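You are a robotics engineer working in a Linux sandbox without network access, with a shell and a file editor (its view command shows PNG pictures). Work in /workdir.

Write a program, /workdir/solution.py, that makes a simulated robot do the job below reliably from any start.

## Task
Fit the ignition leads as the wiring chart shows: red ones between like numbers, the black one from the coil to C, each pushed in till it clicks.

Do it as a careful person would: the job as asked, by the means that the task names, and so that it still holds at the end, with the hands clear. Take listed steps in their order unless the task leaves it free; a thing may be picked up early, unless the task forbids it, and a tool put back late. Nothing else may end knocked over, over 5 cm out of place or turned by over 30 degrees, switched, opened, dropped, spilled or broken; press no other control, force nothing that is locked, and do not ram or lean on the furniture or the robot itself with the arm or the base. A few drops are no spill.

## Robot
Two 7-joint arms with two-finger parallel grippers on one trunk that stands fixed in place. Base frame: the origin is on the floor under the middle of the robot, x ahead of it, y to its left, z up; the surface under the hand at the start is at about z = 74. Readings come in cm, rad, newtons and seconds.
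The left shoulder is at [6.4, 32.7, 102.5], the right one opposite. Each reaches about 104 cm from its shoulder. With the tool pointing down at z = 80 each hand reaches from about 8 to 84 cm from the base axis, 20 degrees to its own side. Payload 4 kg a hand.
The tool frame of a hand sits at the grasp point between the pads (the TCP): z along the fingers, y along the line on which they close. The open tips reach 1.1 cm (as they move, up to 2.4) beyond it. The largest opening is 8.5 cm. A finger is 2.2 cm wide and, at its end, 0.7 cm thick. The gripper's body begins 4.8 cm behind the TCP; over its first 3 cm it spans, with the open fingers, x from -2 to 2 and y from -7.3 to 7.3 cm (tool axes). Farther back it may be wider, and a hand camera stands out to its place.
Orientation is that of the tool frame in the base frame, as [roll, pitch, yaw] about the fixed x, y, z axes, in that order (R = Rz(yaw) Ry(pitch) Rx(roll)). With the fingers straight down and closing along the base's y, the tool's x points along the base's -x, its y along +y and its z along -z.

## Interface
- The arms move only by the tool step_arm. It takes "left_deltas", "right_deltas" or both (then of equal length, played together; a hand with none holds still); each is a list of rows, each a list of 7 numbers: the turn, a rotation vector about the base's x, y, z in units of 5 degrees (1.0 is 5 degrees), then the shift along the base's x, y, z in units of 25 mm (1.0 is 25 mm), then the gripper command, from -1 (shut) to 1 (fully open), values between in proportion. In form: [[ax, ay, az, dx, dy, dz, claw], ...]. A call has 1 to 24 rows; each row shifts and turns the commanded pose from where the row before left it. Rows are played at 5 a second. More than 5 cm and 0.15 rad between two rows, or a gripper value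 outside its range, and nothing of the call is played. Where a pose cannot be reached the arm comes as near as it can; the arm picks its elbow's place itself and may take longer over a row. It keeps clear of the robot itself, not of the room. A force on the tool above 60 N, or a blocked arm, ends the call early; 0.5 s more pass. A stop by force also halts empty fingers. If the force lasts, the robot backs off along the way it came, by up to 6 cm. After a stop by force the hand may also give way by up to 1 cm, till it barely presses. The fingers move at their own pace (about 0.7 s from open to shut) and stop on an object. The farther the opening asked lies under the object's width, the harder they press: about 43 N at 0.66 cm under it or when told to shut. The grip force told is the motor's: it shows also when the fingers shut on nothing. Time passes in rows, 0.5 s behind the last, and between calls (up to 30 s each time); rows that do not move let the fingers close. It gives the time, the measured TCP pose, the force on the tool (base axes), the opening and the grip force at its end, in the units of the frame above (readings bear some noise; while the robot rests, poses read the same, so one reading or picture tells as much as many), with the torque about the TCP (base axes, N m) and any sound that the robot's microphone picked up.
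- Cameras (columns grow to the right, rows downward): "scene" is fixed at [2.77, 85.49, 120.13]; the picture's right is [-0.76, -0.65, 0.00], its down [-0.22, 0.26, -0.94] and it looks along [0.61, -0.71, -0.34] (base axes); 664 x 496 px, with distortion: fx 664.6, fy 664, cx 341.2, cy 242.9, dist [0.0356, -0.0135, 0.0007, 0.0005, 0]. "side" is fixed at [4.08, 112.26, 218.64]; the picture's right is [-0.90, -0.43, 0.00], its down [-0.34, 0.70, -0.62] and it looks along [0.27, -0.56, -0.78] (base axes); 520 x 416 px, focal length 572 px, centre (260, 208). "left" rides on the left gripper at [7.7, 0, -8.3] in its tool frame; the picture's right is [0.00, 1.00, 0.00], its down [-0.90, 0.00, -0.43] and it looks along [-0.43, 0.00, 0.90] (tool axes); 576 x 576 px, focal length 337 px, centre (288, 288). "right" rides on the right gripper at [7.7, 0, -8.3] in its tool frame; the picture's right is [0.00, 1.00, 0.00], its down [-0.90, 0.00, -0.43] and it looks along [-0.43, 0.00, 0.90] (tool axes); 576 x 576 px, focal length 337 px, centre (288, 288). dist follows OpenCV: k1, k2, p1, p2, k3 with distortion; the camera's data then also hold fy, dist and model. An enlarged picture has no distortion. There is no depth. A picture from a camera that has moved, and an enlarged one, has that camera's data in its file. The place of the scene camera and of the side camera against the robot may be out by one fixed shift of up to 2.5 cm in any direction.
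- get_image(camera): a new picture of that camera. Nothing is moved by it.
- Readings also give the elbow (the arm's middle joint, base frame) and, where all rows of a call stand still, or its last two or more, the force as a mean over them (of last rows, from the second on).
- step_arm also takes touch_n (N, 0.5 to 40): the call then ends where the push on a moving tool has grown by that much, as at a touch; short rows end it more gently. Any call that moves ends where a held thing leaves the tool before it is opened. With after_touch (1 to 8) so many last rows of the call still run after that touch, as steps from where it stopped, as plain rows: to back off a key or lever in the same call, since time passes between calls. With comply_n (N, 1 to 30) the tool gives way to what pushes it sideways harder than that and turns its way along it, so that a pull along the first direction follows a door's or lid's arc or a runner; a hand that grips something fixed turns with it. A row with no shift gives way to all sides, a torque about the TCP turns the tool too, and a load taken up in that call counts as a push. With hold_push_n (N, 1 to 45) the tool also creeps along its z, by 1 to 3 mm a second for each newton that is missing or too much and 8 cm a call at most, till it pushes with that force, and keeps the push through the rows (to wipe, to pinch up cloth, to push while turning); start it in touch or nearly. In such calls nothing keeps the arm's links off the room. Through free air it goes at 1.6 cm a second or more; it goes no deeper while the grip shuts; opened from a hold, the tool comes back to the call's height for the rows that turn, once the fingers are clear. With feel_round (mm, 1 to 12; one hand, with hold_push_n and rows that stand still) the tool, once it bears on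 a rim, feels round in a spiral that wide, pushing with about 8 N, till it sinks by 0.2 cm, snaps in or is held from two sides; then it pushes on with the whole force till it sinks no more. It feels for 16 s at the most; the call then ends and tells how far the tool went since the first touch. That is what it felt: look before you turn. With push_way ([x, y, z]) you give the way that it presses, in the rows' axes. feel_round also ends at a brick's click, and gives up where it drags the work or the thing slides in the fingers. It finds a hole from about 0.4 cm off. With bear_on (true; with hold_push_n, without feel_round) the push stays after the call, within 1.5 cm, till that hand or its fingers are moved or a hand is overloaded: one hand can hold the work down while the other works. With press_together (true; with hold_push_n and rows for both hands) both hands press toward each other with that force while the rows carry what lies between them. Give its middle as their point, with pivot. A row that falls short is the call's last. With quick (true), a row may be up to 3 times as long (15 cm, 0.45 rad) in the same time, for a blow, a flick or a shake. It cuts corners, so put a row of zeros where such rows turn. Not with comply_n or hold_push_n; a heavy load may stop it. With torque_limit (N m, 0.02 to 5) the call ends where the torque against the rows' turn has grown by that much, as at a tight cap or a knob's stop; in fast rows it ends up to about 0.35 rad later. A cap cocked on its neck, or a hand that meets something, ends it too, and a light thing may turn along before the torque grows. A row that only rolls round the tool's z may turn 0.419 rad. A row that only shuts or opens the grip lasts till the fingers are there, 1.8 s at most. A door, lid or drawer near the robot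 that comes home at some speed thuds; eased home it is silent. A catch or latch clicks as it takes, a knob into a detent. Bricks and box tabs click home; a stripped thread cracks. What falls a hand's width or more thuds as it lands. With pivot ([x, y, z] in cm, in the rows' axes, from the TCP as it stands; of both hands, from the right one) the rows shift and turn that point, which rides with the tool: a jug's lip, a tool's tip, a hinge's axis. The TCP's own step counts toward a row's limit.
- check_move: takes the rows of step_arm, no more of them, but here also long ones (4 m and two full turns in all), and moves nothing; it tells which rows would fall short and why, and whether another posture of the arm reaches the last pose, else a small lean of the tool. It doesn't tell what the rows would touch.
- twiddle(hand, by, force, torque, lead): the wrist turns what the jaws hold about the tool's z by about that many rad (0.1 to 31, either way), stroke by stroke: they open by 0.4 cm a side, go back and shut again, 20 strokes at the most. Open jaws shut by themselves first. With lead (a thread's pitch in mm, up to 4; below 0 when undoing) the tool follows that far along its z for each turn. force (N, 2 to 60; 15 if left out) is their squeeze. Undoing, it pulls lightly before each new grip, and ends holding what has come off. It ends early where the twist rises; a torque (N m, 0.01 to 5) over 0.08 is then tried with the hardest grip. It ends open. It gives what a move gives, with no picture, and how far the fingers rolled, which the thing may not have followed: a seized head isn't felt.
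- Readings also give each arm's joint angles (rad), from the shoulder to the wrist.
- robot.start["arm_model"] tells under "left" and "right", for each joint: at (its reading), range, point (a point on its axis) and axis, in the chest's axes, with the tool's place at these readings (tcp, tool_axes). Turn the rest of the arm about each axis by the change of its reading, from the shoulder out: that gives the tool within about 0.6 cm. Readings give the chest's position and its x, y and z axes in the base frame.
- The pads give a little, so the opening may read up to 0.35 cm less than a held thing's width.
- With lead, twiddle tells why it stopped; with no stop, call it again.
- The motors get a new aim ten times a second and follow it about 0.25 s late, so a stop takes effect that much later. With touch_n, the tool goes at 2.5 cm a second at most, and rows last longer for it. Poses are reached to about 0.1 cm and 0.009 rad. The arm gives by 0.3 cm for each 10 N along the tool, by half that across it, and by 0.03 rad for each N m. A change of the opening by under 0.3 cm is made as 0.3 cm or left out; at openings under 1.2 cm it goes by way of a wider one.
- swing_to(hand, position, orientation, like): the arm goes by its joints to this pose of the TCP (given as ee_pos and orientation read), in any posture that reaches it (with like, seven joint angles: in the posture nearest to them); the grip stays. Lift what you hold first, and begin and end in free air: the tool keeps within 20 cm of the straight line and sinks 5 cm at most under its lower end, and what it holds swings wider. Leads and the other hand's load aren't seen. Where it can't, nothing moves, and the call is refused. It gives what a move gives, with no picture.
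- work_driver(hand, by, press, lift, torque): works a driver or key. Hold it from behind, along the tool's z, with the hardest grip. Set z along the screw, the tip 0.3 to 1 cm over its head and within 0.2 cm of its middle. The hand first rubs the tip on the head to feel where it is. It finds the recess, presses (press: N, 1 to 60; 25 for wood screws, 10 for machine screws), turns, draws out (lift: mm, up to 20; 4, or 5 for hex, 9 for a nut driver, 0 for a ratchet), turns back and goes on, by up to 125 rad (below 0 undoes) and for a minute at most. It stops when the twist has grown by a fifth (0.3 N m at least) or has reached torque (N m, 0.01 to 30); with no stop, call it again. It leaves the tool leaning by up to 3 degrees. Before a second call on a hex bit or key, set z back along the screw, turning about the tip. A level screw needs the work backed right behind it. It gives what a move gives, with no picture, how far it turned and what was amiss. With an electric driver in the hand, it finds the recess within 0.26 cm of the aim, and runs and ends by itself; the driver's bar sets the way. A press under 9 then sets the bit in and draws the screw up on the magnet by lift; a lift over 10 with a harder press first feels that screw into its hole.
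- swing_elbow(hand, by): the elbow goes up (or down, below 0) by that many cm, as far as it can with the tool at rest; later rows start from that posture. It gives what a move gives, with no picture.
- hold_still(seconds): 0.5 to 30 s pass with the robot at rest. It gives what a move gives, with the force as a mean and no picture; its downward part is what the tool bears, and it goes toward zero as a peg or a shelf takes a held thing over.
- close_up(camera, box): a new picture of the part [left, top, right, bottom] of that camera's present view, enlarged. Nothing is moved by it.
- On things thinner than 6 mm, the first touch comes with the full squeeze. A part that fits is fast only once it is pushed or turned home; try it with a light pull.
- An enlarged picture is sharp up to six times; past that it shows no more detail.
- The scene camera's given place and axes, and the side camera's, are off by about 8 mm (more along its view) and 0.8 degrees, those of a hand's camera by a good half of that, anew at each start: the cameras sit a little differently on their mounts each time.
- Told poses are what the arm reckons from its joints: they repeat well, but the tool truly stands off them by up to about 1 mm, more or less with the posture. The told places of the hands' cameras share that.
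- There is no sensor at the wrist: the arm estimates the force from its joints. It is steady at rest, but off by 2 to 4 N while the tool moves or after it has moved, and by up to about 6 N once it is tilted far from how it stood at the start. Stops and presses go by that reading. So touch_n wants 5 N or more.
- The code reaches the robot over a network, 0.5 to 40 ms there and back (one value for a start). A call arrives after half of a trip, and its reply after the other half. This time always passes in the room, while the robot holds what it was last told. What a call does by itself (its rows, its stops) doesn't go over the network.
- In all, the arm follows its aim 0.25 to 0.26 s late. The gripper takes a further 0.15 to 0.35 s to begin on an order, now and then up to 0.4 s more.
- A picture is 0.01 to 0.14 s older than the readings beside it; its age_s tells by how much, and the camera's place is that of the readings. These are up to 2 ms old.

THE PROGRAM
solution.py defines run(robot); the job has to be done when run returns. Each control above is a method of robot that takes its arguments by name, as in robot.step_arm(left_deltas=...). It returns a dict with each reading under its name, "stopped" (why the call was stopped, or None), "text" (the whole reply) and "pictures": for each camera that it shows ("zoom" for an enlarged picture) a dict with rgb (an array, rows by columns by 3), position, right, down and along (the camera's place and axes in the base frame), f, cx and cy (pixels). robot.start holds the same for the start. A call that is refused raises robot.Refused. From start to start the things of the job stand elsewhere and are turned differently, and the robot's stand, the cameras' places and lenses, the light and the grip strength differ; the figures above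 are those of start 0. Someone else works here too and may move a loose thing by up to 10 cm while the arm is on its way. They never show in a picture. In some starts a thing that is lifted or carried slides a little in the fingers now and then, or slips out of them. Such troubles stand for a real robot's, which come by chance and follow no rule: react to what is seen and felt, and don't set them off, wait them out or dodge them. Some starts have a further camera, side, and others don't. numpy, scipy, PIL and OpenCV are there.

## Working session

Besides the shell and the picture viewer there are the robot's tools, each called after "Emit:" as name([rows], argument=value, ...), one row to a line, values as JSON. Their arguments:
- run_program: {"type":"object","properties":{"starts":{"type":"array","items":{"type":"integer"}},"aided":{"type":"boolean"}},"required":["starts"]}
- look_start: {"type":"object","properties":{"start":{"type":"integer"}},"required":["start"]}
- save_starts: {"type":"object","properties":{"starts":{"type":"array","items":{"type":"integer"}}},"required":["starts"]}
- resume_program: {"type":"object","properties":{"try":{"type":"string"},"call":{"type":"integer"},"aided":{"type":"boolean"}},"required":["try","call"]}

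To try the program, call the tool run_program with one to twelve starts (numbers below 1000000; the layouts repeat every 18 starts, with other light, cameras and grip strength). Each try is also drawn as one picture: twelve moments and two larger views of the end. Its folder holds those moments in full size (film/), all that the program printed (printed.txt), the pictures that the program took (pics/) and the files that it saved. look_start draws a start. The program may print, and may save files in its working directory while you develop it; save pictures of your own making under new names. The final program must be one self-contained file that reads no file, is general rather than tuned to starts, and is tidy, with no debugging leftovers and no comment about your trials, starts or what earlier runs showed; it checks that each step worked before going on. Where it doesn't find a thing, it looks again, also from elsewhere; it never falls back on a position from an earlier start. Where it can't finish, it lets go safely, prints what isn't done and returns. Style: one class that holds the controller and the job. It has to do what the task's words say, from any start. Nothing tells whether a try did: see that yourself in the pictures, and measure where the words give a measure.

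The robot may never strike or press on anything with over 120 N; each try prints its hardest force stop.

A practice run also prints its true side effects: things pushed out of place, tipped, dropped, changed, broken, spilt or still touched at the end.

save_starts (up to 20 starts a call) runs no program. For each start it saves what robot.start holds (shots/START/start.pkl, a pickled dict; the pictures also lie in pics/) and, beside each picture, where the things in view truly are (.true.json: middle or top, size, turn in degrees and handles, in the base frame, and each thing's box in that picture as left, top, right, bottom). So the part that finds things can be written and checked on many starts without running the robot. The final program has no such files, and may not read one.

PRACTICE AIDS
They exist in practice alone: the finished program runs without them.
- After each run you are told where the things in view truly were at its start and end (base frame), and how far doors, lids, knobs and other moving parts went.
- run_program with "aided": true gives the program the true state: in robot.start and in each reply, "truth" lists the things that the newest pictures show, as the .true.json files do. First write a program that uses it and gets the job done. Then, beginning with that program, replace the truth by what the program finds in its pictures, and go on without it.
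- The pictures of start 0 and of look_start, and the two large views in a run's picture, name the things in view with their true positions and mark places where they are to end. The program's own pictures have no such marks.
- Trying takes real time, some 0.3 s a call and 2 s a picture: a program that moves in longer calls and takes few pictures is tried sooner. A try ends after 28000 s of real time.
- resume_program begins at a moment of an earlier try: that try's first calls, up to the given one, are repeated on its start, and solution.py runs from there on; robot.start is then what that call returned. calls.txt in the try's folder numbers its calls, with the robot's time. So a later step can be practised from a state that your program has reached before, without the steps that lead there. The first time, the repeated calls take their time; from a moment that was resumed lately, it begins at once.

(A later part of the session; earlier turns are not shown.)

```bash
cd /workdir && sed -n 760,1100p core.py
```

```text
        """The boots that lie on the bench, the clearest first."""
        engine = self.origin + grid([0.5, BOARD_DEPTH], [BOARD_RIGHT + 1, BOARD_LEFT - 1], [-4, 3]) @ self.axes.T
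        gripper = np.r_[grid([-1.2, 1.2], [-2.9, 2.9], [-2.3]), grid([-1.5, 1.5], [-7, 7], [4])]
        found = []
        for hand, view in zip(HANDS, views):
            position, frame = self.pose(hand)
            solids = [engine, position + gripper @ frame.T]
            solids += [(self.plug_points([socket])[:, None] + circle(8)).reshape(-1, 3) for socket in self.seated]
            free = np.ones(view.rgb.shape[:2], np.float32)
            for solid in solids:
                cv2.fillConvexPoly(free, cv2.convexHull(project(view, solid).astype(np.int32)), 0)
            found += spot_boots(view, self.rest_level(), lambda points: (sample(free, project(view, points)) > 0.5)
                                & (abs(self.in_board(points)[:, 0] + 9) < 27))
        return [boot for score, boot in distinct(found) if score > 0.22]

    def pair_up(self, views, boots, colour):
        """The unfinished leads of one colour, found by following their cables from boot to boot."""
        pairs = [pair for pair in self.unfinished() if self.colour_for(pair[0]) == colour]
        boots = [boot for boot in boots if boot.colour == colour]
        if colour == BLACK:
            wanted = sum(socket not in self.seated for pair in pairs for socket in pair)
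            boots = sorted(boots[:wanted], key=lambda boot: -self.in_board(boot.at)[1])
        ends = [], []
        for i, side in enumerate(ends):
            for pair in pairs:
                fitting = [k for k, boot in enumerate(boots) if boot.shape == pair[i].shape]
                if pair[i] in self.seated:
                    side.append((self.plugged(pair[i]), pair))
                elif fitting:
                    side.append((boots.pop(fitting[0]), None))
        if not all(ends):
            return []

        costs, options = np.full((len(ends[0]), len(ends[1])), 200.0), {}
        for i, (start, start_pair) in enumerate(ends[0]):
            cables = follow(views, start, [end for end, _ in ends[1]], 2.5 if start_pair else 1.8)
            for j, ((end, end_pair), cable) in enumerate(zip(ends[1], cables)):
                if cable.path is None or start_pair and end_pair or cable.cost > 30 and len(pairs) > 1:
                    continue
                options[i, j] = lead_along(cable, [start, end], start_pair or end_pair)
                known = any(norm(start.at - lead.boots[0].at) + norm(end.at - lead.boots[1].at) < 2.5
                            for lead in self.leads)
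                costs[i, j] = cable.cost + (0 if known else min(strain(start, end), 9))
        return [options[match] for match in zip(*linear_sum_assignment(costs)) if match in options]

    def add_hidden(self, views, loose):
        """Adds the leads that show only one of their boots, by following their cables from that one."""
        starts = [(self.plugged(socket), pair) for pair in self.unfinished() for socket in self.seated & set(pair)]
        for boot, pair in starts + [(boot, None) for boot in loose]:
            known = [each for lead in self.leads for each in lead.boots]
            pairs = [each for each in self.unfinished() if self.colour_for(each[0]) == boot.colour]
            if (sum(each.colour == boot.colour for each in known) >= 2 * len(pairs)
                    or any(norm(each.at - boot.at) < 1 for each in known)):
                continue
            cable = follow(views, boot, known + [self.plugged(socket) for socket in self.seated])[-1]
            if cable.cost < 20:
                hidden = int(pair[0] in self.seated if pair else boot.shape == SHORT)
                shape, way = pairs[0][hidden].shape, unit(cable.path[-1] - cable.path[-9])
                at = np.r_[cable.path[-1, :2], self.rest_level()] + shape.body * way
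                order = slice(None, None, 1 if hidden else -1)
                self.leads.append(lead_along(cable._replace(path=cable.path[order]),
                                             [boot, Boot(shape, boot.colour, at, way)][order], pair))

    def follow_fitted(self, views, loose):
        """Notes where the finished leads run, and checks that each joins its two sockets."""
        self.fitted_paths, self.stray = [], None
        for pair in filter(self.seated.issuperset, self.wiring):
            cable = follow(views, self.plugged(pair[0]), [self.plugged(pair[1])], 3)[0]
            if cable.cost < 20:
                heights = BENCH + 0.4 + 4.6 * np.cos(np.linspace(0, np.pi, len(cable.path)))[:, None] ** 2
                self.fitted_paths.append(on_level(cable.view, project(cable.view, cable.path), heights))
            else:
                self.fitted_paths.append(self.loop_between(pair))
            if cable.cost > 12 and COIL not in pair and pair[1] not in self.unplugged:
                self.stray = self.stray or self.stray_lead(views, pair, loose)

    def stray_lead(self, views, pair, loose):
        """The lead in the pair's head socket, if both of the pair's boots clearly lead elsewhere."""
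        boots = loose + [self.plugged(socket) for socket in self.seated - set(pair)]
        for here, there in (pair, pair[::-1]):
            partners = [boot for boot in boots if boot.colour == RED and boot.shape == there.shape]
            clear = [(cable, boot) for cable, boot in zip(follow(views, self.plugged(here), partners), partners)
                     if cable.cost < 7]
            if not clear:
                return None
        cable, partner = min(clear, key=lambda item: item[0].cost)
        return lead_along(cable._replace(path=cable.path[::-1]), [partner, self.plugged(pair[1])], pair)

    # ------------------------------------------------------------ planning

    def obstacles(self, lead, coming=()):
        """Points of the other leads, and of seated boots and the engine, once the coming pairs are wired."""
        others = [other for other in self.leads if other is not lead]
        paths = [points_of(other) for other in others] + self.fitted_paths
        paths += [spine_of(boot) + flank * np.cross(UP, boot.way)
                  for other in others for boot in other.boots for flank in (-0.6, 0.6)]
        paths += [self.loop_between(pair) for pair in coming]
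        engine = grid(np.arange(1, BOARD_DEPTH, 2), np.linspace(BOARD_RIGHT, BOARD_LEFT, 30), [0])
        return (np.concatenate(paths + [np.empty((0, 3))]),
                np.r_[self.plug_points(self.seated.union(*coming)), self.origin + engine @ self.axes.T])

    def plan(self):
        """The leads in order, with their sockets: upper ones first, and so that none covers another."""
        leads, pairs = self.leads, self.unfinished()
        under = np.array([[10 * lies_under(lead, other) for other in leads] for lead in leads])
        urgency = [3 if lead.sockets else 0.2 * (lead.boots[0].colour == BLACK) for lead in leads]
        cover, travel, fits = np.zeros((3, len(pairs), len(leads)))
        for k, pair in enumerate(pairs):
            loop, plugs = self.loop_between(pair), self.plug_points(pair)
            for i, lead in enumerate(leads):
                cover[k, i] = (3 * sum(crowding(waist_of(boot), boot.way, loop, plugs) for boot in lead.boots)
                               + (clearance(loop, lead.path) < 0.6))
                travel[k, i] = sum(norm(boot.at - self.plugged(socket).at) ** 2 / 2000
                                   for boot, socket in zip(lead.boots, pair))
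                fits[k, i] = (lead.boots[0].colour == self.colour_for(pair[0])
                              and lead.sockets == (pair if self.seated & set(pair) else None))

        def cost(steps):
            return (sum(travel[k, i] + turn * urgency[i] for turn, (i, k) in enumerate(steps))
                    + sum(under[i, j] + cover[k, j] for (i, k), (j, _) in combinations(steps, 2)))

        shares = [share for share in permutations(range(len(pairs)), len(leads))
                  if fits[share, range(len(leads))].all()]
        best = min((steps for share in shares for steps in permutations(enumerate(share))), key=cost, default=[])
        return [(leads[i], pairs[k]) for i, k in best]

    def free_spot(self, lead, end, near, hands, coming=()):
        """A place near a point to lay one end of the lead where the hands can take it, and its cost."""
        cables, fixtures = self.obstacles(lead, coming)
        loose = np.concatenate([np.empty((0, 3))] + [points_of(other) for other in self.leads if other is not lead])
        boot, partner, bend = lead.boots[end], lead.boots[1 - end], lead.path[-60 if end else 60]
        best, lowest = boot, np.inf
        for x, y in grid(np.arange(-22, -4, 1.0), np.arange(-62, 34, 1.0)):
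            at = self.at_board(x, y, BOOT_RADIUS - SOCKET_HEIGHT)
            aside = (at - partner.at) @ self.axes[:, 1] * (-1 if end else 1)
            span = norm(at - partner.at) - 0.65 * CABLE_LENGTH[boot.colour]
            effort = norm((at - near)[:2]) + 2 * (max(0, 7 - aside) + max(0, span) + max(0, -16 - x))
            if effort < lowest and all(self.reaches(hand, at, 2.5) for hand in hands):
                for yaw in (0, -0.4, 0.4, -0.8, 0.8):
                    spot = boot._replace(at=at, way=self.axes @ heading(yaw))
                    leg = np.r_[spine_of(spot), np.linspace(tail_of(spot), bend, 20)[:14]]
                    cost = (effort + 2 * norm(spot.way - boot.way) + abs(yaw)
                            + 4 * max(0, 3.3 - clearance(spine_of(spot), cables))
                            + 10 * (clearance(leg, loose) < 0.6)
                            + 20 * crowding(waist_of(spot), spot.way, cables, fixtures))
                    if cost < lowest:
                        best, lowest = spot, cost
        return best, lowest

    # ------------------------------------------------------------ handling boots

    def grip_pose(self, boot):
        """The hand's pose round a lying boot; one that points backward is taken the other way round."""
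        way = boot.way if boot.way[0] > -0.2 else -boot.way
        return waist_of(boot) + GRIP_ABOVE * UP, frame_along(heading(yaw_of(way)))

    def inspect(self, hand, boot):
        """The boot as two close views show it, or None if it is no longer about there."""
        views, sightings = [], []
        for offset in ([-1, 5 * OUTWARD[hand], 13], [0, 0, 9]):
            position, frame = self.grip_pose(boot)
            self.move(hand, position + frame @ offset, frame)
            view = self.look_at(hand, boot.at - boot.way, 7.5)
            alike = [(score - 0.15 * norm(seen.at - boot.at), seen)
                     for score, seen in spot_boots(view, boot.at[2], lambda points: norm(points - boot.at) < 6)
                     if seen[:2] == boot[:2] and seen.way @ boot.way > 0.6 and norm(seen.at - boot.at) < 3.5]
            views.append(view)
            if alike:
                boot = max(alike, key=lambda item: item[0])[1]
                sightings.append((view.eye, unit(boot.at - view.eye)))
        if not sightings:
            return None

        lying, quality = fit_boot(views, boot, [1, 1, 0.015, 0.3, 0.02])
        if len(sightings) == 2:
            planes = [(eye, np.eye(3) - np.outer(ray, ray)) for eye, ray in sightings]
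            at = np.linalg.solve(sum(plane for _, plane in planes), sum(plane @ eye for eye, plane in planes))
            if quality < 0.8 and -1 < at[2] - boot.at[2] < 6:
                fits = [fit_boot(views, boot._replace(at=start, way=heading(yaw_of(boot.way), pitch)), [1, 1, 1, 0.3, 0.3])
                        for start in (at, boot.at + UP) for pitch in (-0.4, 0, 0.4)]
                raised, better = max(fits, key=lambda fit: fit[1])
                if better > quality + 0.1 and waist_of(raised)[2] > boot.at[2] + 0.3:
                    lying, quality = raised, better
        return lying if quality > 0.3 else None

    def come_over(self, hand, position, frame, obstacles):
        """Brings the fingers to just over a grasp; from the side, if a cable has to be eased away."""
        offsets = np.concatenate([radius * circle(12) for radius in (0, 1.5, 3, 4.5)])
        neighbour = self.pose(OTHER[hand])[0]
        offset = min(offsets, key=lambda each: crowding(position + each, frame[:, 0], *obstacles) + 0.12 * norm(each)
                     + ramp(norm((position + each - neighbour)[:2]), 14.5, 13))
        above = position + HOVER * UP
        if not self.move(hand, above + offset + 5.5 * UP, frame):
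            return False
        if any(clearance(position[None], path) < 3 for path in self.fitted_paths):
            self.wary.add(hand)
        for goal in (above + offset, above)[:1 + offset.any()]:
            self.move(hand, goal, frame, 1.5, touch_n=12)
        return norm(self.pose(hand)[0] - above) < 0.5

    def straddle(self, hand, position, frame, obstacles):
        """Lowers the fingers round a boot; where other leads are in their way, slides them in along it."""
        def cost(start):
            return crowding(start, frame[:, 0], *obstacles) + 0.12 * norm(start - position)

        starts = [position + along * frame[:, 0] for along in (-5, -3.5, -2, 2, 3.5, 5)]
        starts = [position] + [start for start in starts if self.in_board(start)[0] < -3]
        for start in sorted(starts, key=cost)[:3]:
            if norm((start - self.pose(hand)[0])[:2]) > 1.2:
                self.move(hand, np.r_[self.pose(hand)[0][:2], position[2] + HOVER], frame)
                self.move(hand, start + HOVER * UP, frame, 1.5, touch_n=12)
            self.move(hand, start, frame, 0.5, touch_n=9)
            if norm(self.pose(hand)[0] - start) < 0.5:
                if start is not position:
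                    self.move(hand, position, frame, 0.5, touch_n=12)
                return norm(self.pose(hand)[0] - position) < 0.7
        return False

    def draw_clear(self, hand, cables):
        """Draws the held boot back along the bench from under other cables; tells whether it is free."""
        boot = self.held[hand]
        length = abs(tip_of(boot)[0]) + 1.2
        for attempt in range(3):
            position, frame = self.pose(hand)
            way = heading(yaw_of(frame @ boot.way))
            front = position + np.linspace(waist_of(boot), tip_of(boot) - 0.4 * boot.way, 16) @ frame.T
            view = self.look_at(hand, front[0], 7)
            covered = front[sample(materials(view)[RED], project(view, front)) > 0.9]
            along, across, _ = (((covered if attempt else np.r_[covered, cables]) - position) @ frame_along(way)).T
            over = along[(abs(across) < 1.0) & (along > -1.5) & (along < length)]
            if attempt == 2 or not len(over):
                return hand in self.held and not len(over)
            self.move(hand, position - (length - over.min()) * way + 0.2 * UP, frame, 1, touch_n=10)

    def grasp(self, hand, boot, obstacles):
        """Takes a boot that lies on the bench; tells whether the hand holds it."""
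        boot = self.inspect(hand, boot)
        if boot is None or not self.come_over(hand, *self.grip_pose(boot), obstacles):
            return False
        boot, quality = fit_boot([self.look_at(hand, boot.at - boot.way, 5)], boot, [1, 1, 0.01, 0.3, 0.01])
        return quality > 0.3 and self.straddle(hand, *self.grip_pose(boot), obstacles) and self.clamp(hand, boot)

    def clamp(self, hand, boot):
        """Shuts the fingers on the boot between them; tells whether they hold it."""
        opening = self.opening[hand]
        self.set_opening(hand, 0)
        if not 1.2 < self.state[hand + "_width"] < 2.1:
            self.set_opening(hand, opening)
            return False
        position, frame = self.pose(hand)
        self.held[hand] = boot._replace(at=(boot.at - position) @ frame * [1, 0, 1],
                                        way=unit(boot.way @ frame * [1, 0, 1]))
        return True

    def pick(self, hand, lead, end):
        """Takes one end of the lead; tells whether the hand holds it."""
        self.opening[hand] = PICK_OPENING
        self.rise([hand], 11)
        obstacles = self.obstacles(lead)
        if self.grasp(hand, lead.boots[end], obstacles) and self.draw_clear(hand, obstacles[0]):
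            return True
        self.misses.append(lead.boots[end].at)
        self.let_go(hand, PICK_OPENING)
        return False

    def tow(self, lead, end, attempt):
        """Draws an end that can't be taken out into the open, by the nearest free piece of its cable."""
        boot, path = lead.boots[end], lead.path[::-1 if end else 1]
        cables, fixtures = self.obstacles(lead)
        ways = unit(path[:-6] - path[6:])

        def cost(i):
            others = np.r_[cables, path[i + 35:]]
            return 4 * crowding(path[i], ways[i - 3], others, fixtures) + abs(i - 10 - 6 * attempt) / 30

        i = min(range(10, len(path) // 2, 2), key=cost)
        hand = min(HANDS, key=lambda each: abs(norm(path[i, :2] - SHOULDER[each]) - 50))
        position, frame = self.grip_pose(boot._replace(way=ways[i - 3]))
        position = np.r_[path[i, :2], position[2] - 0.15]
        goal = self.in_board(position + unit((path[i] - boot.at) * [1, 1, 0]) * min(norm(path[i] - boot.at), 9))
        goal[0] = max(goal[0], -24)
        self.opening[hand] = PICK_OPENING
        self.make_room(hand, position)
        self.move(hand, position + 13 * UP, frame)
        if self.come_over(hand, position, frame, (cables, fixtures)):
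            self.move(hand, position, frame, 0.5, touch_n=8)
            self.set_opening(hand, 0)
            if 0.25 < self.state[hand + "_width"] < 0.9:
                self.move(hand, position + 0.5 * UP)
                self.move(hand, self.at_board(*goal) + 0.5 * UP, frame, 1, touch_n=7)
        self.let_go(hand, PICK_OPENING)

    def let_go(self, hand, opening):
        """Opens the fingers and takes the hand up."""
        self.held.pop(hand, None)
        self.set_opening(hand, opening)
        position, frame = self.pose(hand)
        self.move(hand, position + 3 * frame[:, 2], stride=1)
        if hand in self.wary:  # a cable that has caught on a finger drops off at the full opening
            self.wary.discard(hand)
            self.rise([hand], 5.5, 1)
            self.set_opening(hand, FULL_OPENING)
            self.rise([hand], 19, 0.7)
        self.rise([hand], 11)

    def carry(self, goals, height=CARRY_HEIGHT):
        """Lifts held boots and takes them level to these places, round the ends of the board."""
        self.rise(goals, height, 1.5)
        corners = {}
        for hand in goals:
            position, frame = self.pose(hand)
            ahead = self.in_board(position)[0] + 6
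            if ahead > 2:
                corners[hand] = position - ahead * self.axes[:, 0], frame
        level = {hand: (np.r_[position[:2], self.pose(hand)[0][2]], frame) for hand, (position, frame) in goals.items()}
        for leg in (corners, level):
            if leg and self.held.keys() >= goals.keys():
                self.move_both(leg, 2)

    def lay_down(self, hand, lead, spot):
        """Lays the held boot at the spot, turned as near to its way as the wrist allows."""
        here, turned = self.pose(hand)
        position, frame = self.grip_pose(spot)
        if self.held[hand].way[0] < 0:
            frame = frame_along(heading(1.6 if turned[1, 0] > 0 else -1.6))
        gap = clearance(np.linspace(here, position), np.concatenate(self.obstacles(lead)))
        self.make_room(hand, position)
        self.carry({hand: (position, frame)}, CARRY_HEIGHT if gap < 2.5 else 0)
        if hand in self.held:
            self.move(hand, np.r_[self.pose(hand)[0][:2], position[2] + 0.05], stride=1, touch_n=12)
        self.let_go(hand, PICK_OPENING)

    def check_grip(self, hand, view):
        """Measures how the boot sits in the fingers; tells whether it can be pushed in like that."""
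        view = seen_from(view, *self.pose(hand))
        boot = self.held[hand]

        def visible(points):
            return (abs(points[:, 1]) < 0.68) | (points[:, 0] < -1.5)

        best, quality = fit_boot([view], boot, [0.3, 0.03, 0.06, 0.01, 0.1], visible)
```

```bash
cd /workdir && sed -n 1100,1400p core.py
```

```text
        best, quality = fit_boot([view], boot, [0.3, 0.03, 0.06, 0.01, 0.1], visible)
        if quality < 0.7:
            shade = cv2.GaussianBlur(np.log(view.rgb + 30), (0, 0), 1.5)
            shifts = grid(np.arange(-1.5, 1.5, 0.08), [0], np.arange(-0.8, 0.9, 0.16))
            starts = []
            for pitch in np.radians(np.arange(-30, 31, 5)):
                way = heading(0, pitch)
                turned = boot._replace(at=GRIP_BEHIND[boot.shape] * way - GRIP_ABOVE * UP, way=way)
                points, normals = outline(view, turned)
                points = placed(turned, points)
                pixels, normals = project(view, points[visible(points)] + shifts[:, None]), normals[visible(points)]
                steps = norm(sample(shade, pixels + 4 * normals) - sample(shade, pixels - 4 * normals))
                scores = np.minimum(steps, 0.5).mean(1)
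                starts.append((scores.max(), turned._replace(at=turned.at + shifts[np.argmax(scores)])))
            slid = fit_boot([view], max(starts, key=lambda start: start[0])[1], [1, 0.03, 1, 0.01, 0.5], visible)
            if slid[1] > quality + 0.05:
                best, quality = slid
        self.held[hand] = best
        return quality > 0.4 and -0.4 < best.way[2] < 0.17 and 1.2 < best.at[0] < best.shape.body - 0.6 \
            and best.at[2] - best.at[0] * best.way[2] > -2.25

    def aim(self, hand, tip):
        """The hand's pose that has the held boot's tip at this point, pointing into the board."""
        boot = self.held[hand]
        pitch = np.arcsin(boot.way[2])
        frame = self.axes @ frame_along(heading(0, np.clip(pitch, -0.025, 0.025) - pitch))
        return tip - frame @ tip_of(boot), frame

    def line_up(self, hand, socket):
        """Brings the held boot in front of the socket; gives the mouth as seen from there, or None."""
        ahead, hole = self.axes[:, 0], self.at_board(0, socket.y)
        for _ in range(3):
            position, frame = self.aim(hand, hole - 2 * ahead)
            if not self.move(hand, position, frame, 1, touch_n=15) or hand not in self.held:
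                return None
            view = self.look_at(hand, position + frame @ [0.9, 0, -GRIP_ABOVE], 4.8)
            if not self.check_grip(hand, view):
                return None
            wanted, turned = self.aim(hand, hole - 2 * ahead)
            if norm(wanted - position) < 0.5 and abs(turned - frame).max() < 0.05:
                seen, clarity = find_hole(view, hole, self.axes[:, 1], socket.shape.hole_radius, (0.6, 0.8))
                if clarity < 0.6:
                    return hole
                ray = unit(seen - view.eye)
                return view.eye + ray * ((hole - view.eye) @ ray)
        return None

    def push(self, hand, hole):
        """Pushes the boot in, giving way to side forces, till it clicks; tells whether it did."""
        ahead, boot = self.axes[:, 0], self.held[hand]
        start, resting = self.pose(hand)[0], self.force(hand)
        ordered = np.zeros(3)
        self.clicked = False
        for _ in range(30):
            position, frame = self.pose(hand)
            depth = (position + frame @ tip_of(boot) - hole) @ ahead
            force = self.force(hand) - resting
            limit = HARDEST_PUSH if depth > 0.55 else 24
            if self.clicked or hand not in self.held or -force @ ahead > limit or (position - hole) @ ahead > -1.0:
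                break
            step = 0.25 * ahead + 0.012 * (force - (force @ ahead) * ahead)
            self.play({hand: [self.row(hand, step)]})
            ordered += step
            if self.state["stopped"]:
                return self.clicked
        self.play({hand: [self.row(hand, (self.pose(hand)[0] - start - ordered) / 2)] * 2})
        return self.clicked

    def plug(self, hand, socket):
        """Puts the held boot into the socket and lets go; tells whether it is seated."""
        ahead = self.axes[:, 0]
        if hand not in self.held:
            return False
        self.make_room(hand, self.at_board(0, socket.y))
        self.carry({hand: self.aim(hand, self.at_board(-2, socket.y))})
        for correction in (0, 0.22, -0.22):
            hole = self.line_up(hand, socket) if hand in self.held else None
            if hole is None:
                break
            for gap in (0.7, 0.2):
                if hand in self.held:
                    self.move(hand, *self.aim(hand, hole - gap * ahead + correction * UP), 0.5)
            if hand in self.held and self.push(hand, hole):
                self.seated.add(socket)
                self.let_go(hand, RELEASE_OPENING)
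                return True
            if hand in self.held:
                self.move(hand, self.pose(hand)[0] - 2.2 * ahead, stride=0.4)
            if hand not in self.held:
                self.let_go(hand, RELEASE_OPENING)
                self.check_seat(hand, socket)
                return socket in self.seated
        self.rise([hand], CARRY_HEIGHT, 1.5)
        return False

    # ------------------------------------------------------------ boots that are in sockets

    def boot_in(self, hand, socket):
        """The boot in this socket as a close view from above shows it, or None."""
        self.make_room(hand, self.at_board(0, socket.y))
        self.move(hand, self.at_board(-1.7, socket.y, 11), self.axes)
        seated = self.plugged(socket)
        view = self.look_at(hand, waist_of(seated) - seated.way, 5)
        fits = []
        for offset in grid(-np.arange(0, socket.shape.nose, 0.4), [-0.28, 0, 0.28], [0]):
            boot = seated._replace(at=seated.at + self.axes @ offset)
            fits.append(fit_boot([view], boot, [1, 0.1, 0.02, 0.05, 0.02],
                                 lambda points: (points - tail_of(boot)) @ boot.way < 1.6))
        boot, quality = max(fits, key=lambda fit: fit[1])
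        return boot if quality > 0.6 else None

    def take_from(self, hand, socket, boot):
        """Takes hold of a boot that sits in the socket; tells whether the hand has it."""
        position = waist_of(boot) + GRIP_ABOVE * UP
        self.opening[hand] = RELEASE_OPENING if socket in DISTRIBUTOR else PICK_OPENING
        self.move(hand, position + 5 * UP, self.axes, 1.5)
        return self.move(hand, position, self.axes, 0.5, touch_n=12) and self.clamp(hand, boot)

    def check_seat(self, hand, socket):
        """Tells whether the socket's boot was found home; one that stands out or is hidden is pushed in."""
        boot = self.boot_in(hand, socket)
        home, clicked = boot is not None and self.in_board(boot.at)[0] > -0.25, False
        if not home and (boot or socket in self.seated):
            if self.take_from(hand, socket, boot or self.plugged(socket)):
                clicked = self.push(hand, self.at_board(0, socket.y))
                home = boot is None and not clicked
            self.let_go(hand, RELEASE_OPENING)
        if home or clicked:
            self.seated.add(socket)
        return home

    def unplug(self, lead):
        """Pulls the lead's long boot off the head and lays it on the bench."""
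        socket = lead.sockets[1]
        hand = self.hand_for(socket)
        self.unplugged.add(socket)
        if self.take_from(hand, socket, self.boot_in(hand, socket) or lead.boots[1]):
            self.move(hand, self.pose(hand)[0] - 5 * self.axes[:, 0], stride=0.25)
        if hand in self.held and self.in_board(self.pose(hand)[0])[0] < -5:
            self.seated.discard(socket)
            self.lay_down(hand, lead, self.free_spot(lead, 1, self.pose(hand)[0], [hand], [lead.sockets])[0])
        else:
            self.let_go(hand, PICK_OPENING)

    # ------------------------------------------------------------ the job

    def hand_for(self, socket):
        hand = "right" if socket.part == "head" else "left"
        return hand if self.reaches(hand, self.at_board(-1.5, socket.y), -1.5) else OTHER[hand]

    def shift(self, lead, end, spot):
        """Lays one end of the lead at another spot."""
        points = lead.boots[end].at, spot.at
        hand = min(HANDS, key=lambda each: max(abs(norm(point[:2] - SHOULDER[each]) - 48) for point in points))
        self.make_room(hand, points[0])
        if self.pick(hand, lead, end):
            self.lay_down(hand, lead, spot)

    def unhook(self, lead):
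        """Where another lead lies across this one, lifts an end off a crossing; tells if it did."""
        options = []
        for other in self.leads:
            if lies_under(lead, other) > 0.6:
                for point, under in crossings(lead, other):
                    upper = other if under > 0.5 else lead
                    i = np.argmin(norm(upper.path - point))
                    options += [(length, upper, end) for end, length in enumerate((i, len(upper.path) - i))
                                if not upper.sockets or upper.sockets[end] not in self.seated]
        if not options or self.cleared >= 3:
            return False
        _, upper, end = min(options, key=lambda option: option[0])
        self.cleared += 1
        self.shift(upper, end, self.free_spot(upper, end, upper.boots[end].at, [])[0])
        return True

    def clear_way(self, plan):
        """Moves a boot from where the next lead will run, if there is need and room; tells if it did."""
        pair = plan[0][1]
        for turn, (lead, sockets) in enumerate(plan[1:], 1):
            for end, boot in enumerate(lead.boots):
                before = crowding(waist_of(boot), boot.way, *self.obstacles(lead))
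                threat = crowding(waist_of(boot), boot.way, self.loop_between(pair), self.plug_points(pair))
                if sockets[end] not in self.seated and self.cleared < 3 and before < 0.7 < threat:
                    spot, cost = self.free_spot(lead, end, boot.at, [self.hand_for(sockets[end])],
                                                [coming for _, coming in plan[:turn]])
                    if cost < 10:
                        self.cleared += 1
                        self.shift(lead, end, spot)
                        return True
        return False

    def bring_out(self, lead, pair):
        """Moves a loose end that its hand can't take as it lies; tells whether there was one."""
        for end, (boot, socket) in enumerate(zip(lead.boots, pair)):
            if socket in self.seated:
                continue
            hand = self.hand_for(socket)
            misses = sum(norm(place - boot.at) < 2 for place in self.misses)
            if (misses + (crowding(waist_of(boot), boot.way, *self.obstacles(lead)) > 1.7)) % 2:
                self.misses.append(boot.at)
                self.tow(lead, end, misses)
                return True
            if boot.way[0] < -0.1 or not self.reaches(hand, waist_of(boot)):
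                hands = [hand] if self.reaches(hand, waist_of(boot)) else HANDS
                self.shift(lead, end, self.free_spot(lead, end, boot.at, hands)[0])
                return True
        return False

    def take_both(self, lead):
        """Takes a boot in each hand; the first draws its end aside to make room for the second."""
        ease = [crowding(waist_of(boot), boot.way, *self.obstacles(lead)) + 0.3 * boot.way[1] * OUTWARD[hand]
                for hand, boot in zip(HANDS, lead.boots)]
        end = int(np.argmax(ease))
        first, second = HANDS[end], HANDS[1 - end]
        self.make_room(first, lead.boots[end].at)
        if not self.pick(first, lead, end):
            return
        position, frame = self.pose(first)
        x, y, _ = (position - waist_of(lead.boots[1 - end])) @ self.axes
        missing = np.sqrt(max(HANDS_APART ** 2 - x ** 2, 14 ** 2)) - y * OUTWARD[first]
        if missing > 0:
            self.rise([first], 4.5, 1.2)
            back = np.clip(self.in_board(position)[0] + 6, 0, 2)
            self.move(first, self.pose(first)[0] + self.axes @ [-back, missing * OUTWARD[first], 0], frame, 1.5)
        if first in self.held:
            self.pick(second, lead, 1 - end)

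    def fit(self, lead, pair):
        """Plugs both ends of the lead where each hand can take one, else one end."""
        ends = [end for end in (0, 1) if pair[end] not in self.seated]
        hands = tuple(self.hand_for(socket) for socket in pair)
        if len(ends) == 2 and hands == HANDS and (lead.boots[0].at - lead.boots[1].at) @ self.axes[:, 1] > 2:
            self.take_both(lead)
            ready = len(self.held) == 2
            if ready:
                middle, half = (pair[0].y + pair[1].y) / 2, max(pair[0].y - pair[1].y, HANDS_APART) / 2
                goals = {hand: self.aim(hand, self.at_board(-2, middle + half * OUTWARD[hand])) for hand in HANDS}
                self.carry(goals)
                ready = len(self.held) == 2 or all(norm((self.pose(hand)[0] - goals[hand][0])[:2]) < 6 for hand in self.held)
        else:
            end = max(ends, key=lambda each: norm(self.plugged(pair[each]).at - lead.boots[1 - each].at))
            self.make_room(hands[end], lead.boots[end].at)
            ends, ready = [end], self.pick(hands[end], lead, end)

        for end in ends:
            if ready and self.plug(hands[end], pair[end]):
                lead.boots[end] = self.plugged(pair[end])
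                self.cleared = 0
        for end in ends:
            if hands[end] in self.held:
                self.lay_down(hands[end], lead, self.free_spot(lead, end, self.pose(hands[end])[0], [hands[end]])[0])

    def unfinished(self):
        return [pair for pair in self.wiring if not self.seated.issuperset(pair)]

    def advance(self, vantage):
        """Looks over the bench and takes the next step; tells whether it saw enough for one."""
        self.survey(vantage)
        if self.stray:
            self.unplug(self.stray)
        elif not self.unfinished():
            self.proven = {socket for socket in SOCKETS if self.check_seat(self.hand_for(socket), socket)}
        else:
            plan = self.plan() if len(self.leads) == len(self.unfinished()) or self.leads and vantage >= 2 else []
            if not plan:
                return False
            lead, pair = plan[0]
            if not (self.unhook(lead) or self.bring_out(lead, pair) or self.clear_way(plan)):
                self.fit(lead, pair)
        return True

    def withdraw(self):
        """Sets down whatever is still held, and takes the hands clear."""
        for hand in list(self.held):
            self.move(hand, np.r_[self.pose(hand)[0][:2], self.rest_level() + GRIP_ABOVE], stride=1, touch_n=8)
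            self.let_go(hand, PICK_OPENING)
        if self.origin is not None:
            self.rise(HANDS, 22)

    def run(self):
        fruitless = 0
        for _ in range(50):
            try:
                if not self.wiring:
                    self.find_board()
                    self.measure_sockets()
                fruitless = 0 if self.advance(fruitless) else fruitless + 1
            except (RuntimeError, ValueError, self.robot.Refused) as trouble:
                print("Starting the step anew:", trouble)
                self.withdraw()
                fruitless += 1
            if self.proven.issuperset(SOCKETS) or fruitless > 11:
                break
        self.withdraw()
        for socket in SOCKETS:
            if socket not in (self.proven or self.seated):
                print(f"Not done: no boot is home in the {socket.part} socket at y = {socket.y:+.0f} cm on the board.")


def run(robot):
    LeadFitter(robot).run()
```

```bash
cd /workdir && cp core.py core_020.py && cp core.py solution.py && python3 -m pyflakes solution.py; awk 'length>120{print FILENAME":"FNR": "length}' core.py
```

```text
core.py:938: 123
core.py:1338: 125
python3.13: No module named pyflakes
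```

Emit:
run_program(starts=[100,101,102,103,104,105,106,107,108])

```text
start 100: the program ran to its end; ended at 603 s after 622 calls; force stops 0; side effects: none; picture: runs/020_start100/film.png
truly, at the start (base frame, cm): coil lead middle [43.1, 44.2, 74.4]; short black lead boot middle [53.9, 44.1, 74.8], turned -122.0 degrees; short black lead boot middle [47.9, 34.6, 74.8], turned -122.0 degrees; plug lead middle [35.4, 19.2, 74.4]; short red lead boot middle [47.8, 22.7, 74.8], turned -99.0 degrees; long red lead boot middle [45.6, 11.7, 74.8], turned -99.0 degrees; plug lead middle [33.5, -3.1, 74.5]; short red lead boot middle [42.8, 6.4, 74.8], turned -69.0 degrees; long red lead boot middle [46.0, -5.9, 75.0], turned -73.0 degrees; plug lead middle [34.2, -5.4, 74.7]; short red lead boot middle [45.6, -10.8, 74.8], turned -141.0 degrees; long red lead boot middle [37.3, -17.9, 74.9], turned -138.0 degrees; plug lead middle [30.1, -35.6, 74.4]; short red lead boot middle [39.6, -26.9, 74.8], turned -72.0 degrees; long red lead boot middle [42.6, -37.8, 74.8], turned -72.0 degrees
truly, at the end (base frame, cm): coil lead middle [44.4, 22.1, 78.1]; short black lead boot middle [53.6, 27.5, 79.0], turned -90.0 degrees; short black lead boot middle [53.6, 16.8, 79.0], turned -90.0 degrees; plug lead middle [42.5, 5.2, 77.1]; short red lead boot middle [53.6, 13.8, 79.0], turned -91.0 degrees; long red lead boot middle [53.2, -3.5, 79.0], turned -91.0 degrees; plug lead middle [43.8, -2.2, 77.4]; short red lead boot middle [53.6, 10.8, 79.0], turned -89.0 degrees; long red lead boot middle [53.2, -15.4, 79.0], turned -91.0 degrees; plug lead middle [42.1, -2.2, 77.6]; short red lead boot middle [53.6, 4.8, 79.0], turned -89.0 degrees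; long red lead boot middle [53.2, -9.5, 79.0], turned -90.0 degrees; plug lead middle [44.5, -6.7, 78.5]; short red lead boot middle [53.6, 7.8, 79.0], turned -87.0 degrees; long red lead boot middle [53.2, -21.5, 79.0], turned -90.0 degrees; wiring chart middle [82.5, -8.0, 87.3], turned -90.0 degrees

start 101: the program ran to its end; ended at 493 s after 479 calls; force stops 0; side effects: none; picture: runs/020_start101/film.png
truly, at the start (base frame, cm): coil lead middle [36.3, 26.9, 74.4]; short black lead boot middle [47.1, 26.0, 74.8], turned -126.0 degrees; short black lead boot middle [40.6, 16.9, 74.8], turned -126.0 degrees; plug lead middle [25.5, 8.0, 74.4]; short red lead boot middle [38.2, 10.7, 74.8], turned -102.0 degrees; long red lead boot middle [35.2, -0.2, 74.8], turned -101.0 degrees; plug lead middle [37.9, 0.4, 74.4]; short red lead boot middle [49.9, 5.2, 74.8], turned -93.0 degrees; long red lead boot middle [48.9, -6.0, 74.8], turned -93.0 degrees; plug lead middle [34.8, -17.5, 74.4]; short red lead boot middle [46.0, -11.1, 74.8], turned -85.0 degrees; long red lead boot middle [46.5, -22.3, 74.8], turned -85.0 degrees; plug lead middle [33.9, -25.1, 74.6]; short red lead boot middle [45.1, -19.3, 74.8], turned -87.0 degrees; long red lead boot middle [45.6, -29.3, 74.8], turned -83.0 degrees; wiring chart middle [83.3, -7.5, 87.3], turned -90.0 degrees
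truly, at the end (base frame, cm): coil lead middle [44.3, 22.3, 78.1]; short black lead boot middle [53.5, 27.5, 79.0], turned -91.0 degrees; short black lead boot middle [53.6, 16.9, 79.0], turned -91.0 degrees; plug lead middle [44.0, -1.1, 77.7]; short red lead boot middle [53.6, 10.8, 79.0], turned -92.0 degrees; long red lead boot middle [53.2, -15.4, 79.0], turned -91.0 degrees; plug lead middle [43.0, 3.4, 76.8]; short red lead boot middle [53.6, 13.8, 79.0], turned -87.0 degrees; long red lead boot middle [53.2, -3.5, 79.0], turned -90.0 degrees; plug lead middle [44.4, -6.7, 78.7]; short red lead boot middle [53.6, 7.8, 79.0], turned -87.0 degrees; long red lead boot middle [53.1, -21.4, 79.0], turned -91.0 degrees; plug lead middle [42.1, -2.0, 77.9]; short red lead boot middle [53.6, 4.8, 79.0], turned -90.0 degrees; long red lead boot middle [53.2, -9.5, 79.0], turned -90.0 degrees; wiring chart middle [83.3, -7.5, 87.3], turned -90.0 degrees

start 102: the program ran to its end; ended at 679 s after 631 calls; force stops 0; side effects: none; picture: runs/020_start102/film.png
truly, at the start (base frame, cm): coil lead middle [33.8, 35.6, 74.4]; short black lead boot middle [44.5, 34.6, 74.8], turned -127.0 degrees; short black lead boot middle [37.9, 25.6, 74.8], turned -126.0 degrees; plug lead middle [24.0, 9.5, 74.4]; short red lead boot middle [34.9, 16.3, 74.8], turned -83.0 degrees; long red lead boot middle [35.9, 5.2, 74.8], turned -83.0 degrees; plug lead middle [26.9, -7.0, 74.4]; short red lead boot middle [38.0, -0.5, 74.8], turned -84.0 degrees; long red lead boot middle [38.7, -11.6, 74.8], turned -84.0 degrees; plug lead middle [29.1, -13.2, 74.6]; short red lead boot middle [40.0, -6.7, 74.8], turned -85.0 degrees; long red lead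 boot middle [41.2, -17.9, 74.8], turned -86.0 degrees; plug lead middle [41.7, -36.9, 74.4]; short red lead boot middle [54.6, -35.9, 74.8], turned -110.0 degrees; long red lead boot middle [50.3, -46.2, 74.8], turned -110.0 degrees; wiring chart middle [80.5, -7.3, 87.3], turned -92.0 degrees
truly, at the end (base frame, cm): coil lead middle [39.3, 17.1, 78.2]; short black lead boot middle [48.6, 22.5, 79.0], turned -90.0 degrees; short black lead boot middle [48.5, 11.8, 79.0], turned -90.0 degrees; plug lead middle [37.4, 0.2, 77.2]; short red lead boot middle [48.6, 8.8, 79.0], turned -89.0 degrees; long red lead boot middle [48.1, -8.5, 79.0], turned -91.0 degrees; plug lead middle [37.3, -7.1, 77.0]; short red lead boot middle [48.6, -0.2, 79.0], turned -90.0 degrees; long red lead boot middle [48.2, -14.5, 79.0], turned -90.0 degrees; plug lead middle [39.2, -5.7, 77.7]; short red lead boot middle [48.6, 5.8, 79.0], turned -90.0 degrees; long red lead boot middle [48.1, -20.4, 79.0], turned -91.0 degrees; plug lead middle [39.6, -11.6, 78.3]; short red lead boot middle [48.6, 2.8, 79.0], turned -89.0 degrees; long red lead boot middle [48.2, -26.5, 79.0], turned -90.0 degrees; wiring chart middle [80.5, -7.3, 87.3], turned -92.0 degrees

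start 103: the program ran to its end; ended at 566 s after 565 calls; force stops 2, the hardest at 66 N; side effects: none; picture: runs/020_start103/film.png
truly, at the start (base frame, cm): coil lead middle [26.8, 43.5, 74.4]; short black lead boot middle [37.6, 44.8, 74.8], turned -114.0 degrees; short black lead boot middle [33.0, 34.6, 74.8], turned -114.0 degrees; plug lead middle [27.6, 17.4, 74.4]; short red lead boot middle [40.5, 17.1, 74.8], turned -116.0 degrees; long red lead boot middle [35.2, 7.2, 74.8], turned -116.0 degrees; plug lead middle [33.0, -5.4, 74.4]; short red lead boot middle [45.1, -1.6, 74.8], turned -98.0 degrees; long red lead boot middle [43.5, -12.7, 74.8], turned -97.0 degrees; plug lead middle [26.2, -5.8, 74.6]; short red lead boot middle [38.9, -6.3, 74.8], turned -117.0 degrees; long red lead boot middle [33.7, -16.2, 74.8], turned -117.0 degrees; plug lead middle [26.6, -21.7, 74.4]; short red lead boot middle [39.5, -21.5, 74.8], turned -113.0 degrees; long red lead boot middle [34.6, -31.6, 74.8], turned -113.0 degrees
truly, at the end (base frame, cm): coil lead middle [39.4, 27.2, 78.1]; short black lead boot middle [48.6, 32.5, 79.0], turned -90.0 degrees; short black lead boot middle [48.6, 21.8, 79.0], turned -91.0 degrees; plug lead middle [37.3, 10.2, 77.4]; short red lead boot middle [48.6, 18.8, 79.0], turned -90.0 degrees; long red lead boot middle [48.1, 1.5, 79.0], turned -90.0 degrees; plug lead middle [39.4, 1.6, 77.3]; short red lead boot middle [48.6, 15.8, 79.0], turned -88.0 degrees; long red lead boot middle [48.2, -10.5, 79.0], turned -90.0 degrees; plug lead middle [39.6, -1.4, 77.7]; short red lead boot middle [48.6, 12.8, 79.0], turned -90.0 degrees; long red lead boot middle [48.1, -16.4, 79.0],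 turned -91.0 degrees; plug lead middle [37.1, 2.7, 78.1]; short red lead boot middle [48.6, 9.8, 79.0], turned -89.0 degrees; long red lead boot middle [48.2, -4.5, 79.0], turned -90.0 degrees; wiring chart middle [80.4, 4.3, 87.3], turned -90.0 degrees

start 104: the program ran to its end; ended at 897 s after 886 calls; force stops 7, the hardest at 76 N; side effects: none; picture: runs/020_start104/film.png
truly, at the start (base frame, cm): coil lead middle [38.5, 33.0, 74.4]; short black lead boot middle [48.3, 37.4, 74.8], turned -97.0 degrees; short black lead boot middle [47.0, 26.3, 74.8], turned -97.0 degrees; plug lead middle [29.8, 7.4, 74.5]; short red lead boot middle [42.9, 6.8, 74.8], turned -116.0 degrees; long red lead boot middle [37.1, -2.8, 74.8], turned -115.0 degrees; plug lead middle [35.9, -6.1, 74.4]; short red lead boot middle [47.1, 0.3, 74.8], turned -85.0 degrees; long red lead boot middle [47.7, -10.9, 74.8], turned -85.0 degrees; plug lead middle [30.7, -24.3, 74.4]; short red lead boot middle [38.6, -14.1, 74.8], turned -62.0 degrees; long red lead boot middle [43.4, -24.3, 74.8], turned -62.0 degrees; plug lead middle [45.4, -36.2, 74.4]; short red lead boot middle [58.1, -38.2, 74.8], turned -124.0 degrees; long red lead boot middle [51.6, -47.3, 74.8], turned -124.0 degrees
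truly, at the end (base frame, cm): coil lead middle [44.4, 17.2, 78.1]; short black lead boot middle [53.6, 22.5, 79.0], turned -90.0 degrees; short black lead boot middle [53.6, 11.9, 79.0], turned -91.0 degrees; plug lead middle [43.7, -6.7, 77.6]; short red lead boot middle [53.6, 5.8, 79.0], turned -90.0 degrees; long red lead boot middle [52.9, -20.4, 79.0], turned -91.0 degrees; plug lead middle [42.5, -0.3, 76.9]; short red lead boot middle [53.6, 8.8, 79.0], turned -91.0 degrees; long red lead boot middle [53.2, -8.5, 79.0], turned -90.0 degrees; plug lead middle [42.1, -7.1, 77.8]; short red lead boot middle [53.6, -0.2, 79.0], turned -89.0 degrees; long red lead boot middle [53.2, -14.5, 79.0], turned -90.0 degrees; plug lead middle [44.4, -11.8, 78.6]; short red lead boot middle [53.6, 2.8, 79.0], turned -89.0 degrees; long red lead boot middle [53.2, -26.5, 79.0], turned -90.0 degrees; wiring chart middle [84.4, -5.9, 87.3], turned -94.0 degrees

start 105: the program ran to its end; ended at 580 s after 565 calls; force stops 0; side effects: none; picture: runs/020_start105/film.png
truly, at the start (base frame, cm): coil lead middle [49.6, 14.6, 74.4]; short black lead boot middle [58.3, 21.1, 74.8], turned -84.0 degrees; short black lead boot middle [59.4, 9.9, 74.8], turned -84.0 degrees; plug lead middle [39.4, -1.3, 74.6]; short red lead boot middle [51.3, 3.3, 74.8], turned -93.0 degrees; long red lead boot middle [50.5, -7.4, 74.9], turned -91.0 degrees; plug lead middle [44.9, -7.3, 74.4]; short red lead boot middle [56.7, -2.3, 74.8], turned -92.0 degrees; long red lead boot middle [56.0, -13.5, 74.8], turned -92.0 degrees; plug lead middle [41.4, -19.2, 74.4]; short red lead boot middle [54.3, -20.4, 74.8], turned -119.0 degrees; long red lead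 boot middle [48.3, -29.8, 74.8], turned -120.0 degrees; plug lead middle [37.2, -43.0, 74.4]; short red lead boot middle [48.3, -36.4, 74.8], turned -84.0 degrees; long red lead boot middle [49.0, -47.6, 74.8], turned -84.0 degrees
truly, at the end (base frame, cm): coil lead middle [54.4, 12.2, 78.1]; short black lead boot middle [63.6, 17.5, 79.0], turned -90.0 degrees; short black lead boot middle [63.6, 6.8, 79.0], turned -91.0 degrees; plug lead middle [52.1, -12.1, 77.2]; short red lead boot middle [63.5, -5.2, 79.0], turned -89.0 degrees; long red lead boot middle [63.2, -19.4, 79.0], turned -91.0 degrees; plug lead middle [52.5, -4.6, 77.1]; short red lead boot middle [63.6, 3.8, 79.0], turned -91.0 degrees; long red lead boot middle [63.2, -13.5, 79.0], turned -91.0 degrees; plug lead middle [53.7, -12.1, 78.0]; short red lead boot middle [63.6, 0.8, 79.0], turned -88.0 degrees; long red lead boot middle [63.2, -25.4, 79.0], turned -91.0 degrees; plug lead middle [54.5, -16.8, 78.4]; short red lead boot middle [63.6, -2.2, 79.0], turned -88.0 degrees; long red lead boot middle [63.2, -31.4, 79.0], turned -90.0 degrees; wiring chart middle [93.4, -13.5, 87.3], turned -91.0 degrees

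start 106: the program ran to its end; ended at 512 s after 492 calls; force stops 0; side effects: none; picture: runs/020_start106/film.png
truly, at the start (base frame, cm): coil lead middle [47.3, 27.1, 74.4]; short black lead boot middle [58.0, 29.0, 74.8], turned -111.0 degrees; short black lead boot middle [54.0, 18.6, 74.8], turned -111.0 degrees; plug lead middle [40.4, 6.7, 74.4]; short red lead boot middle [51.6, 13.2, 74.8], turned -84.0 degrees; long red lead boot middle [52.2, 2.0, 74.8], turned -84.0 degrees; plug lead middle [47.0, -21.3, 74.4]; short red lead boot middle [58.0, -15.4, 74.8], turned -87.0 degrees; long red lead boot middle [59.1, -26.4, 74.8], turned -89.0 degrees; plug lead middle [48.4, -22.0, 74.6]; short red lead boot middle [61.7, -22.1, 74.8], turned -113.0 degrees; long red lead boot middle [55.8, -31.8, 74.9], turned -112.0 degrees; plug lead middle [42.2, -38.1, 74.4]; short red lead boot middle [55.1, -37.8, 74.8], turned -113.0 degrees; long red lead boot middle [50.2, -47.9, 74.8], turned -113.0 degrees
truly, at the end (base frame, cm): coil lead middle [54.4, 12.1, 78.2]; short black lead boot middle [63.5, 17.5, 79.0], turned -90.0 degrees; short black lead boot middle [63.6, 6.8, 79.0], turned -90.0 degrees; plug lead middle [52.3, -4.7, 77.5]; short red lead boot middle [63.5, 3.8, 79.0], turned -89.0 degrees; long red lead boot middle [63.2, -13.5, 79.0], turned -90.0 degrees; plug lead middle [53.8, -12.2, 77.5]; short red lead boot middle [63.6, 0.8, 79.0], turned -89.0 degrees; long red lead boot middle [63.2, -25.4, 79.0], turned -91.0 degrees; plug lead middle [52.3, -12.2, 77.0]; short red lead boot middle [63.6, -5.2, 79.0], turned -89.0 degrees; long red lead boot middle [63.2, -19.5, 79.0], turned -91.0 degrees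; plug lead middle [54.5, -16.8, 78.4]; short red lead boot middle [63.6, -2.2, 79.0], turned -89.0 degrees; long red lead boot middle [63.2, -31.4, 79.0], turned -91.0 degrees; wiring chart middle [93.5, -9.6, 87.3], turned -87.0 degrees

start 107: the program ran to its end; ended at 581 s after 574 calls; force stops 0; side effects: none; picture: runs/020_start107/film.png
truly, at the start (base frame, cm): coil lead middle [45.6, 39.3, 74.4]; short black lead boot middle [56.4, 38.1, 74.8], turned -127.0 degrees; short black lead boot middle [49.6, 29.2, 74.8], turned -127.0 degrees; plug lead middle [31.2, 17.9, 74.7]; short red lead boot middle [41.5, 24.2, 74.8], turned -82.0 degrees; long red lead boot middle [42.8, 18.3, 74.9], turned -60.0 degrees; plug lead middle [34.3, 8.6, 74.4]; short red lead boot middle [47.1, 7.3, 74.8], turned -121.0 degrees; long red lead boot middle [41.0, -2.2, 74.8], turned -121.0 degrees; plug lead middle [32.5, -20.2, 74.4]; short red lead boot middle [39.7, -9.5, 74.8], turned -59.0 degrees; long red lead boot middle [45.2, -19.3, 74.8], turned -59.0 degrees; plug lead middle [46.3, -41.0, 74.4]; short red lead boot middle [55.1, -31.7, 74.8], turned -68.0 degrees; long red lead boot middle [58.9, -42.2, 74.8], turned -68.0 degrees
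truly, at the end (base frame, cm): coil lead middle [44.3, 22.1, 78.2]; short black lead boot middle [53.5, 27.5, 79.0], turned -90.0 degrees; short black lead boot middle [53.6, 16.8, 79.0], turned -90.0 degrees; plug lead middle [42.1, -2.3, 77.7]; short red lead boot middle [53.6, 4.8, 79.0], turned -89.0 degrees; long red lead boot middle [53.2, -9.5, 79.0], turned -90.0 degrees; plug lead middle [42.6, 5.2, 76.6]; short red lead boot middle [53.6, 13.8, 79.0], turned -89.0 degrees; long red lead boot middle [53.2, -3.5, 79.0], turned -90.0 degrees; plug lead middle [43.7, -2.3, 77.5]; short red lead boot middle [53.5, 10.7, 79.0], turned -89.0 degrees; long red lead boot middle [53.2, -15.5, 79.0], turned -91.0 degrees; plug lead middle [44.5, -6.6, 78.6]; short red lead boot middle [53.6, 7.8, 79.0], turned -89.0 degrees; long red lead boot middle [53.2, -21.5, 79.0], turned -91.0 degrees; wiring chart middle [85.0, 7.3, 87.3], turned -88.0 degrees

start 108: the program ran to its end; ended at 573 s after 550 calls; force stops 0; side effects: none; picture: runs/020_start108/film.png
truly, at the start (base frame, cm): coil lead middle [59.3, 51.1, 74.4]; short black lead boot middle [68.5, 56.6, 74.8], turned -90.0 degrees; short black lead boot middle [68.5, 45.4, 74.8], turned -90.0 degrees; plug lead middle [46.7, 24.2, 74.4]; short red lead boot middle [57.5, 31.2, 74.8], turned -82.0 degrees; long red lead boot middle [58.7, 20.0, 74.8], turned -82.0 degrees; plug lead middle [46.2, 9.6, 74.4]; short red lead boot middle [57.9, 15.0, 74.8], turned -90.0 degrees; long red lead boot middle [57.4, 3.8, 74.8], turned -90.0 degrees; plug lead middle [36.6, -0.3, 74.6]; short red lead boot middle [47.2, 7.5, 74.9], turned -75.0 degrees; long red lead boot middle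 [48.6, -4.2, 74.8], turned -79.0 degrees; plug lead middle [34.9, -19.0, 74.3]; short red lead boot middle [47.2, -15.3, 74.8], turned -98.0 degrees; long red lead boot middle [45.3, -26.3, 74.8], turned -98.0 degrees
truly, at the end (base frame, cm): coil lead middle [54.4, 32.1, 78.1]; short black lead boot middle [63.6, 37.5, 79.0], turned -90.0 degrees; short black lead boot middle [63.6, 26.8, 79.0], turned -90.0 degrees; plug lead middle [52.3, 15.2, 77.6]; short red lead boot middle [63.6, 23.8, 79.0], turned -90.0 degrees; long red lead boot middle [63.1, 6.5, 79.0], turned -90.0 degrees; plug lead middle [52.4, 6.5, 77.5]; short red lead boot middle [63.6, 14.8, 79.0], turned -90.0 degrees; long red lead boot middle [63.2, 0.5, 79.0], turned -90.0 degrees; plug lead middle [53.7, 7.7, 77.5]; short red lead boot middle [63.6, 20.8, 78.9], turned -91.0 degrees; long red lead boot middle [63.1, -5.5, 79.0], turned -91.0 degrees; plug lead middle [54.5, 3.3, 78.5]; short red lead boot middle [63.6, 17.8, 79.0], turned -89.0 degrees; long red lead boot middle [63.2, -11.4, 79.0], turned -91.0 degrees; wiring chart middle [93.2, 10.9, 87.3], turned -95.0 degrees
Starting the step anew: it found no way there; nothing moved
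```

```bash
cd /workdir && ls runs/020_start104 runs/020_start104/film; cat runs/020_start104/printed.txt | head; head -5 runs/020_start104/calls.txt; grep -n -i -E 'stop|force' runs/020_start104/calls.txt | head -20; grep -n -i -E 'stop|force' runs/020_start103/calls.txt | head; ls runs/020_start104/pics | wc -l
```

```text
runs/020_start104:
calls.txt
film
film.png
pics
printed.txt
solution.py

runs/020_start104/film:
00_0s.png
01_54s.png
02_78s.png
03_113s.png
04_159s.png
05_221s.png
06_276s.png
07_387s.png
08_533s.png
09_692s.png
10_770s.png
11_897s.png
1 12.6 s swing_to
2 26.2 s swing_to
3 26.9 s step_arm
4 26.9 s get_image
5 26.9 s get_image
602
```

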